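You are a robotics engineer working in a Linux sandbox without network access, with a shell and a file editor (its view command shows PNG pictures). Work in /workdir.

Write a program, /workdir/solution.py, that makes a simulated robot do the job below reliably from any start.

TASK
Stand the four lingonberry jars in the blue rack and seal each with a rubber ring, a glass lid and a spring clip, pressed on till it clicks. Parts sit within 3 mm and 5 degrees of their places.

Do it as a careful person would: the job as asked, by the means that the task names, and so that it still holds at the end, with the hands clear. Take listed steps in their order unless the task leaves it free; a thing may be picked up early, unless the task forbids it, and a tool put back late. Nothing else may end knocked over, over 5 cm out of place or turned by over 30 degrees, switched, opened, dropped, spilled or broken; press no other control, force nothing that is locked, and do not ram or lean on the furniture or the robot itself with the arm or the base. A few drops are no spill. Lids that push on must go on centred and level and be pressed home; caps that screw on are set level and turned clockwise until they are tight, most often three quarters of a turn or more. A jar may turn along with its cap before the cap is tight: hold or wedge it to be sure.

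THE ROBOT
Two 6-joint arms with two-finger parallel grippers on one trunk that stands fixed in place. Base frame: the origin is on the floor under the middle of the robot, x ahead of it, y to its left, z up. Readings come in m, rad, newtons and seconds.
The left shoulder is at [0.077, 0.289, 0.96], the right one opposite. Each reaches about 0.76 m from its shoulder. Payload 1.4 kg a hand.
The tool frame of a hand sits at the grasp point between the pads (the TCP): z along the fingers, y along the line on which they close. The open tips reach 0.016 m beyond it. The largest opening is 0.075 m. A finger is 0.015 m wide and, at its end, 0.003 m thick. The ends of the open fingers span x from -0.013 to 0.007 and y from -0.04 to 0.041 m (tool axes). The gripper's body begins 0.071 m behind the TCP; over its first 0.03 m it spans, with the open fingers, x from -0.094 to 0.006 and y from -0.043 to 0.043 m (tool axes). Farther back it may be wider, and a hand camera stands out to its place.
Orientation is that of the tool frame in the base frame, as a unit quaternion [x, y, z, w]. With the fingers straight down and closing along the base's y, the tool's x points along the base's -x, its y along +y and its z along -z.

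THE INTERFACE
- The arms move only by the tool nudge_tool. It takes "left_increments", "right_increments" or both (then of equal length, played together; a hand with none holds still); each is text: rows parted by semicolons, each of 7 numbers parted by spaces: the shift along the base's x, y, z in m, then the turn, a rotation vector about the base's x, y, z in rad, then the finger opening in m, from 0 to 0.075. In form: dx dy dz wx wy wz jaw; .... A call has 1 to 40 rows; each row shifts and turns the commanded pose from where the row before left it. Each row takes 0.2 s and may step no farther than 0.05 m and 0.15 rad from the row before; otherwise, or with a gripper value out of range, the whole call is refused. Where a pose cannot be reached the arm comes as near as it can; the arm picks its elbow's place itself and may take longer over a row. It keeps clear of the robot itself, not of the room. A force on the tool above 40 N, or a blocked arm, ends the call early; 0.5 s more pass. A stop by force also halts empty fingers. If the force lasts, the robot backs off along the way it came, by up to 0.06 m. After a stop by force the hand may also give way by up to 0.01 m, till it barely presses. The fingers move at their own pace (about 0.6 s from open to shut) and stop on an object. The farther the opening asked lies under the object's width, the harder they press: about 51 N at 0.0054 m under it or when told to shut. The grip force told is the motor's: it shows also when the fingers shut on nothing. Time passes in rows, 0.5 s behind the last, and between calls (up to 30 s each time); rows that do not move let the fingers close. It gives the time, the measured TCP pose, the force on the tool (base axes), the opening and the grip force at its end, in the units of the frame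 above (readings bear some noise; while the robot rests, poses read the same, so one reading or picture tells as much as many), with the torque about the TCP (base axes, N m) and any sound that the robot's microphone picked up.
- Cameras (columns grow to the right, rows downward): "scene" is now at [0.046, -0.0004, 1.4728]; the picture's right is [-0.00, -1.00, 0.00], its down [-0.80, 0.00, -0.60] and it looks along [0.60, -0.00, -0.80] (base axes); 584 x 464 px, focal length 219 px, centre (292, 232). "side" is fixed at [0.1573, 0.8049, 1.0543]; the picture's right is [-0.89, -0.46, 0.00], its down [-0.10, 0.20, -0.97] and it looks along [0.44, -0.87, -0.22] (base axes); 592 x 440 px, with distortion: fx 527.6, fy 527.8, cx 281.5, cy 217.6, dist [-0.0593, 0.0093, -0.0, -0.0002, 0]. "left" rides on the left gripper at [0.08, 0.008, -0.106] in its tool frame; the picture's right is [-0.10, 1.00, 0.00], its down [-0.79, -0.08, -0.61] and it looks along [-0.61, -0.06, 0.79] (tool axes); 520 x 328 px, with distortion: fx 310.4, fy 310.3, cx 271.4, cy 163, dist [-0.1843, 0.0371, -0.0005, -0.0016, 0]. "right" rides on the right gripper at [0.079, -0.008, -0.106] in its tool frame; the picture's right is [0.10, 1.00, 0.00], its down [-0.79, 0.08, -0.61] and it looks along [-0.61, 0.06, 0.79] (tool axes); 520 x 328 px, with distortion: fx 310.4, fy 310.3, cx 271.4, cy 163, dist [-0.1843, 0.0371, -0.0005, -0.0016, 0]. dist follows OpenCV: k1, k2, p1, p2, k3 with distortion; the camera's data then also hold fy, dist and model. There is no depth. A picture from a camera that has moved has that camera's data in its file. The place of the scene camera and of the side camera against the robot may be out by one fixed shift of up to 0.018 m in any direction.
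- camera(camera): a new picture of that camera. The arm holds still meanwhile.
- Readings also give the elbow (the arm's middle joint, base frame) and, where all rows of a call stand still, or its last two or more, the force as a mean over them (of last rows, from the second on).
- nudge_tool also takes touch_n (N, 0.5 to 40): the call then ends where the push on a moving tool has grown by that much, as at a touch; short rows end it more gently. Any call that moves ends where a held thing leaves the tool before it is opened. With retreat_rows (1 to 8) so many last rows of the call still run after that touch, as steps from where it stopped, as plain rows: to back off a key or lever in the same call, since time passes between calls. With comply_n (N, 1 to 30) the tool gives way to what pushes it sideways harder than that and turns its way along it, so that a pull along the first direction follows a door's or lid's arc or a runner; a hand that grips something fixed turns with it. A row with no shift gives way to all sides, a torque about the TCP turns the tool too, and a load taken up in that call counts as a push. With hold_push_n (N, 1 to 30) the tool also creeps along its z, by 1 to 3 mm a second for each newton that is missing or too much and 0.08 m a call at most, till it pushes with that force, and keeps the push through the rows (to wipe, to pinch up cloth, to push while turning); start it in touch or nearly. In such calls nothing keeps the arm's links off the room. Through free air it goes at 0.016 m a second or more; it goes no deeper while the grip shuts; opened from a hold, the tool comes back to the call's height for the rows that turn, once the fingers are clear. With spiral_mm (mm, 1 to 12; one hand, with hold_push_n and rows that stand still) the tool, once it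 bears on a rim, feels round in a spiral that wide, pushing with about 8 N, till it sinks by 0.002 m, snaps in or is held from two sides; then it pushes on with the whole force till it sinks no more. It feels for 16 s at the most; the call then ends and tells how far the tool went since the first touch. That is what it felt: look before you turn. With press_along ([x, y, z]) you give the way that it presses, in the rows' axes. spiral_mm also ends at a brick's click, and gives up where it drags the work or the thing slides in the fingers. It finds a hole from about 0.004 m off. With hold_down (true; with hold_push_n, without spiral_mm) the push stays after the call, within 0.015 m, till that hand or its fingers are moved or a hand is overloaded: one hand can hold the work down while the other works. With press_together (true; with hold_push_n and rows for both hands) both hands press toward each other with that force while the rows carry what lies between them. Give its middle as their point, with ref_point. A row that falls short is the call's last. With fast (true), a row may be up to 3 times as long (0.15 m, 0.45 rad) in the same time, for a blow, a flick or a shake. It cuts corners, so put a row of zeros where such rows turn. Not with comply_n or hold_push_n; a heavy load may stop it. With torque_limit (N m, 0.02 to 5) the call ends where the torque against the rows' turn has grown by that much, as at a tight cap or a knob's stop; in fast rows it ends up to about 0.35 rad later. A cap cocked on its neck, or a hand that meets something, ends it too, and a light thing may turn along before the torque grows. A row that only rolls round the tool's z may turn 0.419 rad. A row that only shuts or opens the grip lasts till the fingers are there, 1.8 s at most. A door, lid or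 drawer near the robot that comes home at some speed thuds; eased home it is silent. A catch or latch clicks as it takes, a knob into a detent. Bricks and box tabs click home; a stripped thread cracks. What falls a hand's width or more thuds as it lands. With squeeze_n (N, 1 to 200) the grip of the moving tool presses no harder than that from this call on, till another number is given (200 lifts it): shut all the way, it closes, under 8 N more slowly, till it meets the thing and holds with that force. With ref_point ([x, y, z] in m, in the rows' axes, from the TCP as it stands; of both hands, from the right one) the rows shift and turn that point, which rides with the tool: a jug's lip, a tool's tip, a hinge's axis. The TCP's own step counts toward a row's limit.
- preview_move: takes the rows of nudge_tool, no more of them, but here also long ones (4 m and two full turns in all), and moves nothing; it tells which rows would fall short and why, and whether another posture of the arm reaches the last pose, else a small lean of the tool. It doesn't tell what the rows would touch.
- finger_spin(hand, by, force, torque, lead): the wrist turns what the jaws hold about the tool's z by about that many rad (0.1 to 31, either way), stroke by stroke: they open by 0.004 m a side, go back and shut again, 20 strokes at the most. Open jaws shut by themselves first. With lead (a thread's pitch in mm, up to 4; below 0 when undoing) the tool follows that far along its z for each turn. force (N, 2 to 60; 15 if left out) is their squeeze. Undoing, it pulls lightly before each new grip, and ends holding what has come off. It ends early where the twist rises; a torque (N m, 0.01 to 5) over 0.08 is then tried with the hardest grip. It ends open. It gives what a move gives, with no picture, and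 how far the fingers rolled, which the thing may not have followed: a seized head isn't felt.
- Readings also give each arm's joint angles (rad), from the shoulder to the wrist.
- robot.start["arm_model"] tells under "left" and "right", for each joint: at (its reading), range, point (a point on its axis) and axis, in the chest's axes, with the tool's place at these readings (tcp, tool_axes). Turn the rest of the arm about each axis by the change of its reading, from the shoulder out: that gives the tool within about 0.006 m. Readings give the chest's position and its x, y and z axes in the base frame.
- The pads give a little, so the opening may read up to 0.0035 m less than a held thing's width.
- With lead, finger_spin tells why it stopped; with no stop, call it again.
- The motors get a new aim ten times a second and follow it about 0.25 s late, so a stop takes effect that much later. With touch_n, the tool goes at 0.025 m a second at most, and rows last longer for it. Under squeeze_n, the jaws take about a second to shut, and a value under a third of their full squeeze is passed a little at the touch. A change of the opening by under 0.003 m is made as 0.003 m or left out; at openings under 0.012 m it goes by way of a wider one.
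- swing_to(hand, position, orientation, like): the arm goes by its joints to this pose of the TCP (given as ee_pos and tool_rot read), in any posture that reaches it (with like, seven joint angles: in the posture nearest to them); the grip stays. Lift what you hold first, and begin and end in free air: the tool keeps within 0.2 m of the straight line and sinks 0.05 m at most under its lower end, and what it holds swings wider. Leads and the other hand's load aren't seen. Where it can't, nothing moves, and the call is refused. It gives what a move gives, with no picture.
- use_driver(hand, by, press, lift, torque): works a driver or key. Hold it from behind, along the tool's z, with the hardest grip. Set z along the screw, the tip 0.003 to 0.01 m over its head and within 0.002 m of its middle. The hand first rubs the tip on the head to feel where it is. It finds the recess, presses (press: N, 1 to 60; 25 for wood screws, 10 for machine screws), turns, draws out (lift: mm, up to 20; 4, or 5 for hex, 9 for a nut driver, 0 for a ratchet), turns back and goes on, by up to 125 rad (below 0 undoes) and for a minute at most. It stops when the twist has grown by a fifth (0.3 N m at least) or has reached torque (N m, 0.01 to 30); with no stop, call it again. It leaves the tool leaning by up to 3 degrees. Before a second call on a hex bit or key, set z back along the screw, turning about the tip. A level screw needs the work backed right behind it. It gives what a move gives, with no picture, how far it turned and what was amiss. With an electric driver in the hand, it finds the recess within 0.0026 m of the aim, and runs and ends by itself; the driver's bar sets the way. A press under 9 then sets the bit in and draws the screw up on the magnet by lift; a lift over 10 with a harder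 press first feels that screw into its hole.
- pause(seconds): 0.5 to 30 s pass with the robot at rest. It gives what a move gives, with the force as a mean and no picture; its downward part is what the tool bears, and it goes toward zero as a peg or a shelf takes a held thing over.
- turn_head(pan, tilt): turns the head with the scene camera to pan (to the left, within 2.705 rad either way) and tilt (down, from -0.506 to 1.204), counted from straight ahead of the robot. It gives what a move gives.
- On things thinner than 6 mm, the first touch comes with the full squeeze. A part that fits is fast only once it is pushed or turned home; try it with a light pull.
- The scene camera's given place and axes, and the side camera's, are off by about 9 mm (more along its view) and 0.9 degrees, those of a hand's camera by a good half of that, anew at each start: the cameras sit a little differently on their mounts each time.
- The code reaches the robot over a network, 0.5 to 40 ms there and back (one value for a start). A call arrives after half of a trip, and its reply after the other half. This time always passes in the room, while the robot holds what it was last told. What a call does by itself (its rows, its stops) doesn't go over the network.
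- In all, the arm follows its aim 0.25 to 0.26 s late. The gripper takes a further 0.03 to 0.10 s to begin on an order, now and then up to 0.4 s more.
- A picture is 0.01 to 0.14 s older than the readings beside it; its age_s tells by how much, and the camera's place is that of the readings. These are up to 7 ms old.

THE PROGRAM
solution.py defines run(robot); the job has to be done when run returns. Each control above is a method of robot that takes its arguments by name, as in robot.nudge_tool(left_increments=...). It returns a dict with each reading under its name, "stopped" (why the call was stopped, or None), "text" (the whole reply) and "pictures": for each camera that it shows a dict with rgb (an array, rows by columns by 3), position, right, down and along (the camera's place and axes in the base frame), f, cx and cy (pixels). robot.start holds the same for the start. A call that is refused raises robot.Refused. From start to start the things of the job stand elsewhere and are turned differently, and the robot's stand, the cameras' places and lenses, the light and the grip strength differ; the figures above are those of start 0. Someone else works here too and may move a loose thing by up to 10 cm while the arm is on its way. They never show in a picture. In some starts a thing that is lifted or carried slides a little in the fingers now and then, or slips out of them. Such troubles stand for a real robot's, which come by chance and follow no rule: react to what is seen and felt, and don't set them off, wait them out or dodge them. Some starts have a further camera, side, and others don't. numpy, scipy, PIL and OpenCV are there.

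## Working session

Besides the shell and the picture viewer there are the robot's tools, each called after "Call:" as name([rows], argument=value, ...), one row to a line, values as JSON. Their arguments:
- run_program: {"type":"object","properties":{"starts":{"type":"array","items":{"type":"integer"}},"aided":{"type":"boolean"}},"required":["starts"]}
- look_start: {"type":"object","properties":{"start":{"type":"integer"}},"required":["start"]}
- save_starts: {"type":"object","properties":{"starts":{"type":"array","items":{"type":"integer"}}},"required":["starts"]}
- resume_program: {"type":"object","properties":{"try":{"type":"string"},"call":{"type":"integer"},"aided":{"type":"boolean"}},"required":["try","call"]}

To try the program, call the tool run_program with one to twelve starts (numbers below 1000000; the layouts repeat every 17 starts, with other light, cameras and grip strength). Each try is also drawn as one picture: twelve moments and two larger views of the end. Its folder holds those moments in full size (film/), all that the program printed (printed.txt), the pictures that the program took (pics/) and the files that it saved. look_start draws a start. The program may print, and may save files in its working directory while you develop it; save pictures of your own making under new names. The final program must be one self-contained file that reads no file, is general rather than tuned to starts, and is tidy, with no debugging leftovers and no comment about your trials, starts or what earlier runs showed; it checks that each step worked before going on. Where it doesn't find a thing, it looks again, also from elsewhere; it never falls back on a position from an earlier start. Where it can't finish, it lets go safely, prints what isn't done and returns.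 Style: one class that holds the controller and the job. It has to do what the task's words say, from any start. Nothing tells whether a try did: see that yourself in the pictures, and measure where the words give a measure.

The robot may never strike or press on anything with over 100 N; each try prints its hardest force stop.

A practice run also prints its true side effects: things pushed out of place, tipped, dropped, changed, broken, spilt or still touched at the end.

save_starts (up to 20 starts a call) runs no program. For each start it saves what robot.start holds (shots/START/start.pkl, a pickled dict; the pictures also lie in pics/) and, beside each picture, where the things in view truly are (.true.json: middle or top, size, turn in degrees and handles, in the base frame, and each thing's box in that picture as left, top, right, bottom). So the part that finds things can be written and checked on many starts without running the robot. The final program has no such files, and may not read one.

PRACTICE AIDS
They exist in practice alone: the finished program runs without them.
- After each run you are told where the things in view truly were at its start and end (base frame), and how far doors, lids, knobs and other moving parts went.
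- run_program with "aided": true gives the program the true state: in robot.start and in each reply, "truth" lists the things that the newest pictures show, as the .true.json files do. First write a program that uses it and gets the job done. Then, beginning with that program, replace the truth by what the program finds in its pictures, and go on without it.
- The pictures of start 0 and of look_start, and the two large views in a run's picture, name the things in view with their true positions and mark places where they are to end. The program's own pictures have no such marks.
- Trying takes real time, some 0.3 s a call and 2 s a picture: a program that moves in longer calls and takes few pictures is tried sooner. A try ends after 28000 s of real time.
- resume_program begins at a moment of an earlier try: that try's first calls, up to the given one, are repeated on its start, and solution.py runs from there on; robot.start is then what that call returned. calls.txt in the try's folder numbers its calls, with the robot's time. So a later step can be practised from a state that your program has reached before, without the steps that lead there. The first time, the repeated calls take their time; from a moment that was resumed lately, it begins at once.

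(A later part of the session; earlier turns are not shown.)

```bash
cd /workdir && cat src/d_zzjob.py; cat wrap.py | head -150
```

```text
    # ------------------------------------------------------------ the job

    def examine(self, arm, view, well, thing):
        """Finds how a part lies on its well, and gives "seated", "crooked" or "missing"."""
        kind, seat = thing.kind, self.seat(well, thing.kind)
        if kind == "jar":
            jar = self.sight_jar(arm, view, well)
            return "seated" if jar and has_colour(view, jar) else "missing"
        view = self.toward(arm, view, seat)
        found = locate(view, kind, seated_poses(kind, seat), 0.02)
        if found.score < PARTS[kind].shown or not has_colour(view, found):
            return "missing"
        self.update(thing, found)
        tilt = tilt_of(found.frame)
        if kind == "lid":
            lid = at_rest([view], changed(found, frame=np.eye(3)), [seat[2]])
            jar = self.sight_jar(arm, self.masked(arm, view, [lid]), well)
            off = flat(lid.position - jar.position) if jar else np.zeros(3)
            thing.frame = found.frame if tilt > 13 * DEG else tilt_to(unit(UP + off))
            return "seated" if tilt < 13 * DEG and np.linalg.norm(off) < 0.0035 else "crooked"
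        return "seated" if (thing.clicked if kind == "clip" else tilt < 5 * DEG) else "crooked"

    def inspect(self, arm, well, thing):
        """Checks a part that has come down on a well, and centres a crooked ring or lid. If it then sits right, it counts
        as fitted."""
        for pinches in range(5):
            state = "missing"
            if self.on_rack(arm.aim[0]):
                view = self.look_near(arm, arm.aim[0] + 0.03 * arm.aim[1][:, 2], arm.aim[1], points_of(thing))
                state = self.examine(arm, view, well, thing)
            if state == "missing":
                self.find_rack_again()
                view = self.look_at(arm, self.seat(well, "ring"), 0.23, 0, -10 * DEG, 0.9)
                state = self.examine(arm, view, well, thing) if view else state
            if state != "crooked" or thing.kind == "clip" or pinches == 4:
                break
            arm = self.centre(well, thing)
        if state == "seated":
            thing.well, thing.position = well, self.seat(well, thing.kind)
            well.stack.append(thing)
            self.things = self.fitted() + [other for other in self.things if not other.well and not self.all_fitted(other.kind)]
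        if state == "missing":
            thing.position, thing.frame = self.seat(well, thing.kind), np.eye(3)
            self.lose(thing)

    def recover(self, arm):
        """Frees the hand after a move that went wrong. A part that has slipped out is looked for under the hand."""
        if self.holds(arm) and self.attempt(self.put_back, arm):
            return
        load, place = arm.load, flat(self.pose(arm)[0])
        if load or tips_height(*self.pose(arm)) < NECK_TOP + 0.04:
            self.let_go(arm, PARTS[load.thing.kind].approach if load else arm.jaw)
        if load and apart(place, load.grasp[0]) > 0.04:
            load.thing.position, load.thing.frame = place + UP * BOARD, np.eye(3)
            if not self.on_rack(place):
                self.look_for(arm, load.thing)

    def attempt(self, step, *arguments):
        """Runs a step, and tells whether it went through."""
        try:
            step(*arguments)
            return True
        except (RuntimeError, self.robot.Refused) as trouble:
            self.report(trouble)
            return False

    def fit_one(self, move):
        """Brings one part to its well. A part that stays on another part is checked where it lies. Where a well keeps
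        refusing its part, what is already on it is checked again."""
        arm, thing, well = move.arm, move.thing, move.well
        taken = self.attempt(self.take, move)
        carried = taken and bool(arm.load)
        if not taken or (carried and not self.attempt(self.put, arm, well)):
            well.failures += carried and self.holds(arm)
            self.attempt(self.recover, arm)
        under = [each for each in self.wells if len(each.stack) == len(well.stack) and thing.position[2] > PLATE + 0.045
                 and apart(thing.position, self.seat(each, thing.kind)) < 0.025]
        if under or (carried and self.on_rack(thing.position)):
            self.attempt(self.inspect, arm, (under + [well])[0], thing)
        elif well.failures >= 2 and well.stack:
            below = well.stack.pop()
            below.well, well.failures = None, 0
            self.attempt(self.inspect, arm, well, below)

    def report(self, text):
        print(text)

    def prepare(self):
        """Finds the rack, calibrates both arms on it, and looks over the table."""
        for arm in self.arms:
            self.park(arm)
        self.spot_rack()
        for arm in self.arms:
            self.learn_arm(arm)
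            self.expect(self.rack.position + Y * 0.33 * arm.side, 0.2)
        self.search(PARTS, 12)

    def fit_all(self, level, kind):
        """Gives each well that is ready for it a part of this kind."""
        self.stage, searches = kind, 2
        for _ in range(16):
            wells = [well for well in self.wells if len(well.stack) == level]
            if not wells:
                return
            self.search([kind], 4 * (len(wells) == len(self.wells)))
            move = self.next_move(kind, wells)
            if move:
                self.fit_one(move)
            elif searches:
                searches -= 1
                self.look_again(kind)
            else:
                return

    def work(self):
        """Fits all jars, then all rings, lids and clips. A second round makes up for what the first one had to leave."""
        self.prepare()
        for level, kind in 2 * list(enumerate(PARTS)):
            self.fit_all(level, kind)

    def finish(self):
        """Leaves the hands empty and clear, and tells what isn't done."""
        for arm in self.arms:
            if arm.load:
                self.attempt(self.recover, arm)
            self.attempt(self.park, arm)
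        for number, well in enumerate(self.wells, 1):
            lacking = list(PARTS)[len(well.stack):]
            self.report(f"Well {number}: " + (f"not done, it lacks {', '.join(lacking)}" if lacking else "jar sealed"))


def run(robot):
    preserver = Preserver(robot)
    try:
        preserver.attempt(preserver.work)
    finally:
        preserver.finish()
"""development wrapper: logs calls, views and truth"""
import pickle, time, os, traceback, numpy as np, job
from job import *
cv2.setNumThreads(1)
np.set_printoptions(precision=4,suppress=True,linewidth=190)
class Rec:
    def __init__(s,robot): s._r=robot; s.start=robot.start; s.Refused=robot.Refused; s.n=0; s.note(robot.start)
    def note(s,r):
        if r.get('truth'): s.now=r['truth']
    def __getattr__(s,name):
        if name=='now': return []
        f=getattr(s._r,name)
        def g(**k):
            r=f(**k); s.n+=1; s.note(r); return r
        return g
KIND={'lingonberry jar':'jar','rubber ring':'ring','glass lid':'lid','spring clip':'clip','preserving rack':'rack'}
STATE=('arms','rack','things','wells','pucks','rack_sightings')
def mm(v): return '('+' '.join(f'{x*1e3:.1f}' for x in v)+')'
def tl(f): return f'{angle_between(UP,f[:,2])/DEG:.1f}'
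def centre(t):
    c=np.array(t['centre'],float)
    if KIND.get(t['name'])=='clip': y=t['yaw']*DEG; c[:2]-=.0063*np.array([-np.sin(y),np.cos(y)])
    return c
class Dev(Preserver):
    def __init__(s,robot,ck=None):
        s.out=open('out.txt','w'); s.views=[]; s.tag=''; s.t0=time.time(); s.step=0
        if ck is None: super().__init__(Rec(robot))
        else:
            d=pickle.load(open(ck,'rb')); d['step']-=1; s.robot=Rec(robot); s.reading=robot.start; s.heard=''; s.stage=None; s.vacated=[]; s.unseen=np.zeros(SPOTS.shape[:2]); s.surveys=0; s.robot.n=d.pop('n'); s.step=d.pop('step'); s.__dict__.update(d); [setattr(w,'failures',getattr(w,'failures',0)) for w in s.wells]
    def say(s,*a): print(f"[{s.robot.n} {s.reading['time_s']:.0f}s]",*a,file=s.out,flush=True)
    def report(s,t): s.say('TROUBLE' if 'sealed' not in str(t) else 'ok',t)
    def ck(s): 
        os.makedirs('ck',exist_ok=True); d={k:v for k,v in vars(s).items() if k not in('out','views','tag','t0','robot','reading','heard','prepare')}; d['n']=s.robot.n; pickle.dump(d,open(f'ck/{s.robot.n}.pkl','wb'))
    def picture(s,arm):
        v=super().picture(arm); v.arm=arm.name; v.tag=s.tag; v.truth=s.robot.now; v.call=s.robot.n
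        w=changed(v,rgb=v.rgb.astype(np.uint8),mount=arm.mount,step=s.step,snap=pickle.dumps(dict(load=arm.load,rack=s.rack,wells=s.wells,things=s.things,well=getattr(s,'cur',None),arms=[changed(a,blank=None) for a in s.arms],pegs=s.pegs)))
        s.views.append(w); return v
    def send(s,arm,*a,**k):
        ok=super().send(arm,*a,**k)
        odd=[l for l in s.reading['text'].split('\n') if not l.startswith(('left_','right_','time','chest','head','left joints','right joints','truth','stops so far'))]
        if odd: s.say('  !',arm.name,[o[:110] for o in odd])
        return ok
    def true(s,kind,p):
        T=[t for t in s.robot.now if KIND.get(t['name'])==kind]
        return min(T,key=lambda t:np.linalg.norm(centre(t)-p)) if T else None
    def survey(s):
        t=s.tag; s.tag='search'; super().survey(); s.tag=t; s.say(' survey',{k:sum(t.kind==k for t in s.things) for k in PARTS})
    def fit_all(s,level,kind): s.tag='search'; super().fit_all(level,kind)
    def next_move(s,kind,wells):
        s.step+=1; s.ck(); t=time.process_time(); m=super().next_move(kind,wells); s.say(f'=== step {s.step} {kind} known {len(s.loose(kind))} plan {time.process_time()-t:.1f}s',m and f'{m.arm.name} {m.thing.position.round(3)} tilt {tl(m.thing.frame)} cost {m.cost:.1f} lean {m.lean/DEG:.0f} yaw {m.yaw/DEG:.0f} side {m.side}')
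        if m: s.cur=m.well
        s.tag='take'
        if s.step>s.limit: raise KeyboardInterrupt
        return m
    def sight_again(s,arm,view,thing,r):
        ok=super().sight_again(arm,view,thing,r); t=s.true(thing.kind,thing.position); s.say(' seen' if ok else ' NOT SEEN',thing.position.round(4),'tilt',tl(thing.frame),f'score {thing.score:.2f}',t and (t['centre'],t['tilt'])); return ok
    def aim_again(s,arm,t):
        s.tag='over'; r=super().aim_again(arm,t); s.say(' again',None if r is None else mm(r)); return r
    def reach_in(s,arm,p):
        try: super().reach_in(arm,p)
        finally: s.say(' in err',mm(s.pose(arm)[0]-p)); s.tag='held'
    def pinch_lightly(s,arm):
        super().pinch_lightly(arm); s.say(' pinch',arm.jaw,s.reading[arm.name+'_grasp_force'])
    def see_load(s,arm,view,*a):
        p=arm.load.position.copy(); f=super().see_load(arm,view,*a); l=arm.load
        s.say(' load',mm(l.position),'d',mm(f.position-p),f'pitch {np.arctan2(-f.frame[0,2],-f.frame[2,2])/DEG:.1f} roll {f.frame[1,2]/DEG:.1f} score {f.score:.2f}/{f.known:.2f} w {s.opening(arm):.4f}'); return f
    def sight_jar(s,arm,view,well):
        f=super().sight_jar(arm,view,well); s.say(' jar',f and (mm(f.position-s.seat(well,'jar')),round(float(f.score),2))); return f
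    def sight_rack(s,arm,view,*a):
        f=super().sight_rack(arm,view,*a); s.say(' rack',f and (mm(f.position-s.rack.position),round(float(f.fit),2),f.seen)); return f
    def put(s,arm,well): s.tag='put'; return super().put(arm,well)
    def let_go(s,arm,o):
        super().let_go(arm,o); s.tag='inspect'
    def press(s,arm):
        z=s.pose(arm)[0].copy(); n=s.robot.n; e=z-arm.aim[0]; super().press(arm); s.say(' press',s.heard,'steps',s.robot.n-n-1,'before',mm(e),'moved',mm(s.pose(arm)[0]-z))
    def centre(s,*a): s.say(' PINCH'); s.tag='pinch'; return super().centre(*a)
    def lower(s,arm,po,fr,seat):
        r=super().lower(arm,po,fr,seat); p,f=s.pose(arm); s.say(' lower',r,'load off seat',mm(p+f@arm.load.position-seat)); s.tag='put'; return r
    def set_down(s,arm,po,fr):
        t=arm.load.thing; n=s.robot.n; super().set_down(arm,po,fr); s.say(' SET DOWN',t.kind,t.position.round(3),'tilt',tl(t.frame),'lean',f'{angle_between(-UP,fr[:,2])/DEG:.0f}','calls',s.robot.n-n)
    def free_place(s,m):
        t=time.process_time(); r=super().free_place(m); s.say(' free place',r,len(s.vacated),f'{time.process_time()-t:.1f}s'); return r
    def find_seat(s,*a): r=super().find_seat(*a); s.tag='hover'; return r
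    def loosen(s,m): s.tag='take'; super().loosen(m); s.tag='take'
    def examine(s,arm,view,well,thing):
        r=super().examine(arm,view,well,thing); t=s.true(thing.kind,thing.position); j=s.true('jar',s.seat(well,'jar')+UP*.03)
        s.say(' EXAMINE',thing.kind,r,'tilt',tl(thing.frame),f'{thing.score:.2f}',mm(thing.position-s.seat(well,thing.kind)),'truth',t and (t['centre'][2],t['tilt'],j and mm((centre(t)-centre(j))[:2])))
        if s.cheat and t and thing.kind in('ring','lid') and t['tilt']>2:
            thing.frame=tilt_to(unit(UP+.18*unit(flat(centre(t)-centre(j))))); return 'crooked'
        return r
    def save(s):
        pickle.dump(dict(views=s.views,arms=s.arms,rack=s.rack,things=s.things,sightings=s.rack_sightings),open('views.pkl','wb')); s.say('real',round(time.time()-s.t0))
def develop(robot,ck=None,limit=40,cheat=False,cls=Dev):
    b=cls(robot,ck); b.limit=limit; b.cheat=cheat
    try:
        if ck: b.prepare=lambda:None
        b.attempt(b.work); b.finish()
    except KeyboardInterrupt: b.say('LIMIT')
    except Exception: b.say(traceback.format_exc())
    finally: b.say('stacks',[len(w.stack) for w in b.wells]); b.save()
```

```bash
cd /workdir && cp -r src old/src_ctx11a && python3 - <<'E'
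import ast,re
s=open('job.py').read()
L=s.split('\n')
print('long',[(i+1,len(l)) for i,l in enumerate(L) if len(l)>120].__len__(), max(map(len,L)))
t=ast.parse(s)
names=[]
for n in ast.walk(t):
    if isinstance(n,ast.FunctionDef): names.append(n.name)
for n in t.body:
    if isinstance(n,ast.Assign):
        for x in ast.walk(n.targets[0]):
            if isinstance(x,ast.Name): names.append(x.id)
for n in sorted(set(names)):
    c=len(re.findall(r'\b'+n+r'\b',s))
    if c<2: print('unused',n)
# unused locals/args
for f in ast.walk(t):
    if isinstance(f,ast.FunctionDef):
        st={x.id for x in ast.walk(f) if isinstance(x,ast.Name) and isinstance(x.ctx,ast.Store)}|{a.arg for a in f.args.args}
        ld={x.id for x in ast.walk(f) if isinstance(x,ast.Name) and isinstance(x.ctx,ast.Load)}
        u=st-ld-{'_','self'}
        if u: print(f.name,u)
for i,l in enumerate(L):
    if len(l)>125: print(i+1,len(l))
E
python3 -m pyflakes job.py 2>&1 | head; cat ed.py
```

```text
long 53 138
unused __init__
unused slide_to
blobs {'count'}
468 126
482 130
549 129
665 130
738 138
747 133
803 135
838 126
1184 126
1196 127
1283 127
1446 128
1458 129
1524 130
1534 133
1899 128
python3.13: No module named pyflakes
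def sub(path, old, new):
    path='/workdir/src/'+path if '/' not in path and not path.startswith('wrap') else path
    s=open(path).read(); assert s.count(old)==1, (path, s.count(old), old[:70]); open(path,'w').write(s.replace(old,new))
def fn(path, name, new):
    """replace a whole function or method"""
    import re
    path='/workdir/src/'+path; s=open(path).read()
    m=re.search(r'^( *)def '+name+r'\(.*?(?=^\1(?:def |# -|class )|^(?=\S)(?!def '+name+r'\()(?=def |# |[A-Z_]+.* = |class )|\Z)',s,re.S|re.M); assert m,name
    tail=s[m.start():m.end()]; gap=tail[len(tail.rstrip('\n')):]
    open(path,'w').write(s[:m.start()]+(new.strip('\n')+gap if new else '')+s[m.end():])
```

```bash
cd /workdir && for f in src/*.py; do awk -v f=$(basename $f) 'length($0)>120{print f":"NR": "$0}' $f; done
```

```text
a_base.py:46: # finished rack, `top` the height of its most telling outline, and `tips` that of the fingertips that hold it. At `hover`
a_base.py:47: # over its seat it is clear of what lies below, and if it stops at `caught` it has met something. `approach` and `widths`
a_base.py:197:     axes = np.array([UP, swing[:, 1], swing[:, 1], swing[:, 1], side * swing @ turn(Y * pitch)[:, 0], -side * frame[:, 2]])
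a_base.py:380:     return [(PLATE_RADIUS * round_ + UP * np.where(far, 0, TABLE - PLATE)[:, None], np.cross(UP, round_), blueness, 0.25)]
a_base.py:468:           "clip": [cylinder(0.0115, 0.026, 0.045)] + [np.vstack([piece - Y * 0.005, piece + Y * 0.005]) @ turn(UP * yaw * DEG)
a_base.py:477:     """From above, the glass and the fruit's top. From the side, where the glass hardly shows, the fruit alone. In between,
a_base.py:482:         body = unless_behind(eye, hoop(eye, FRUIT[0], FRUIT[2], 0.003), HEAP) if slope > 0.7 else only(fruit[1][:, 2] != 0, fruit)
a_base.py:530:         covered |= (over[:, 0] > 0) & (over[:, 0] < LEG[2, 0]) & (np.abs(over[:, 1]) < LEG_SIDE) & (points[:, 2] < LEG[2, 2])
a_base.py:537:     """A jar in its well with the first parts on it: `count` is 1 for the jar alone, 2 with its ring, 3 with the lid too."""
a_base.py:549:         return well + [(*unless_behind(eye, curve, (LID[0], lid_at[2], lid_at[2] + LID[2])), None, 0.05) for curve in curves] + [
b_vis.py:9:         blue = cv2.morphologyEx(((tones > least) & (view.hidden == 0)).astype(np.uint8), cv2.MORPH_OPEN, np.ones((3, 3)))
b_vis.py:69:     """Shifts the outline of each pose over the picture. Gives (agreement, position, frame) at its best shift, best first."""
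b_vis.py:96:     stances += [(place + UP * (TABLE + 0.007), turn(axis * lean)) for axis in circle({"jar": 16, "lid": 8, "clip": 6}[kind])]
b_vis.py:98:         return [(position, frame @ turn(UP * yaw)) for position, frame in stances for yaw in np.arange(0, 120, 10) * DEG]
b_vis.py:110:     return [(seat, np.eye(3))] + [(seat + UP * 0.005, turn(axis * tilt * DEG)) for tilt in (12, 26) for axis in circle(tilt // 2)]
b_vis.py:183:     return max(options, key=lambda jar: jar.score + (0.2 * squareness(view, jar) - 0.05 if is_lying(jar) else 0.03 * is_level(jar.frame)))
b_vis.py:192:     options = [fit_part([view], kind, position, frame, [0.005] * 3 + [0.1] * 3) for _, position, frame in ranked[:tries] + level[:1]]
b_vis.py:235:     """The picture as a map of the table at this height, 2 mm to a cell: the cells' places, colours, and which are seen."""
b_vis.py:248:     return whole & (unit(offsets)[..., 2] < -0.6) & (unit(offsets) @ view.axes[:, 2] > 0.65) & (np.linalg.norm(offsets, axis=2) < 0.52)
b_vis.py:283:         likeness = band_mean(red, seen, 22, 28) - np.maximum(band_mean(red, seen, 0, 17), band_mean(red, seen, 33, 39)) - 0.12
c_arm.py:57:         position, orientation, like = (self.reading[arm.name + key] for key in ("_ee_pos", "_tool_rot", "_joint angles"))
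c_arm.py:75:             self.reading = self.robot.nudge_tool(**{arm.name + "_increments": ";".join(rows[first:first + 40])}, **options)
c_arm.py:122:             count = int(max(np.linalg.norm(end - start) / 0.035, np.linalg.norm(turn_between(start_frame, end_frame)) / 0.13,
c_arm.py:204:         """Upright cylinders (x, y, radius, top) that the hand has to keep clear of, save these things and their pegs."""
c_arm.py:273:                 options.append((8 * np.linalg.norm(look[0] - position) - 2.5 * in_sight(view, project(view, points)).mean()
c_arm.py:315:         found = align([view], finger_outline(OPEN), np.zeros(3), np.eye(3), [0.008] * 6, (40, 30, 20, 14, 8, 5, 3, 2, 2))
c_arm.py:338:         x = np.r_[self.arms[0].flaws, self.arms[1].flaws, self.rack.position[:2], turn_between(np.eye(3), self.rack.frame)[2]]
c_arm.py:350:         postures = [(0, 0, 0.33), (45, -10, 0.3), (-45, 10, 0.3), (0, 25, 0.33), (0, -15, 0.3), (20, 10, 0.36), (-20, 0, 0.36),
d_find.py:52:             self.pegs = [peg for peg in self.pegs if apart(peg, thing.position) > 0.04] + [peg_of(thing)] * is_on_peg(thing)
d_find.py:57:         found = locate(view, thing.kind, [(thing.position, thing.frame)] + resting_poses(thing.kind, middle_of(thing)), radius)
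d_find.py:59:             self.update(thing, at_rest([view], found, (TABLE, BOARD, ON_PUCK) if thing.kind == "ring" else (TABLE, BOARD)))
d_find.py:85:         """Looks at a loose part from above, and tells whether it is there. If not, the table round its place is searched."""
d_find.py:150:         found = align([view], self.whole_outline, *max(options, key=lambda option: option[0])[1:], UPRIGHT, (4, 3, 2, 2))
d_plan.py:29:         position, frame = hanging(peg_of(thing), -side * across(yaw)) if is_stuck(thing) else (thing.position, thing.frame)
d_plan.py:58:         return [self.best_yaw(arm, seat, lambda yaw: grasp_pose(part.tips, seat, UP, yaw, lean, side), obstacles, part.approach)
d_plan.py:70:         things = sorted(self.loose(kind), key=lambda thing: 0.05 * len(thing.tried) - thing.score - self.on_rack(thing.position))
d_plan.py:76:             moves.append([min((self.best_move(arm, thing, well, *options) for arm, *options in zip(self.arms, takes, put)),
d_plan.py:79:         share = [move for move in min(shares, key=lambda share: sum(move.cost for move in share)) if move.cost < AWKWARD]
d_plan.py:80:         return min(share, default=None, key=lambda move: 2 * move.arm.parked + 0.3 * move.cost + 0.4 * len(move.thing.tried)
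d_plan.py:114:                 options.append((cost + doubt + (max(apart(place, shoulder(arm.side)) - 0.5, 0) / 0.05) ** 2, place, yaw))
d_plan.py:136:         return self.best_yaw(arm, seat, lambda yaw: self.put_pose(arm, seat, yaw), obstacles, PARTS[arm.load.thing.kind].approach)
d_take.py:10:             best = self.best_move(arm, thing, move.well, self.take_options(arm, thing), self.put_options(arm, thing.kind, move.well))
d_take.py:151:         spread = [0.004, 0.003, 0.004, rolls.max() / 3, 0.1, 0.05] if rolls.any() else [0.004, 0.001, 0.004, 0.02, 0.1, 0.05]
d_take.py:155:         poses = [(tool + tool_frame @ (pivot + each @ (load.position - pivot)) - UP * drop, tool_frame @ each @ load.frame)
d_take.py:181:             poses = [(position, hand_frame(bearing(arm.side, position), lean)) for lean in np.linspace(wound, 15 * DEG, 10)]
d_zput.py:26:                 rims = [self.seat(each, kind) + circle(8, RIM_OUTER, 0.01) for each in self.wells + [well] if not each.stack]
d_zput.py:85:         """Pushes straight down, each time harder, until the clip clicks. Each joint is commanded as far beyond its angle
d_zput.py:90:             path = [q + arm.bias + bend * push + shake * (-1) ** i for i, push in enumerate(ramp + [force] * 4 + ramp[::-1])]
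d_zput.py:119:         """Sets the load down where it came from: level if the arm can do that, or else as the hand stood when it took it."""
d_zput.py:129:         """A ring or lid that has come down on the jar's neck drops round it when it is pinched together with the flange.
d_zzjob.py:25:         """Checks a part that has come down on a well, and centres a crooked ring or lid. If it then sits right, it counts
d_zzjob.py:42:             self.things = self.fitted() + [other for other in self.things if not other.well and not self.all_fitted(other.kind)]
d_zzjob.py:117:         """Fits all jars, then all rings, lids and clips. A second round makes up for what the first one had to leave."""
```

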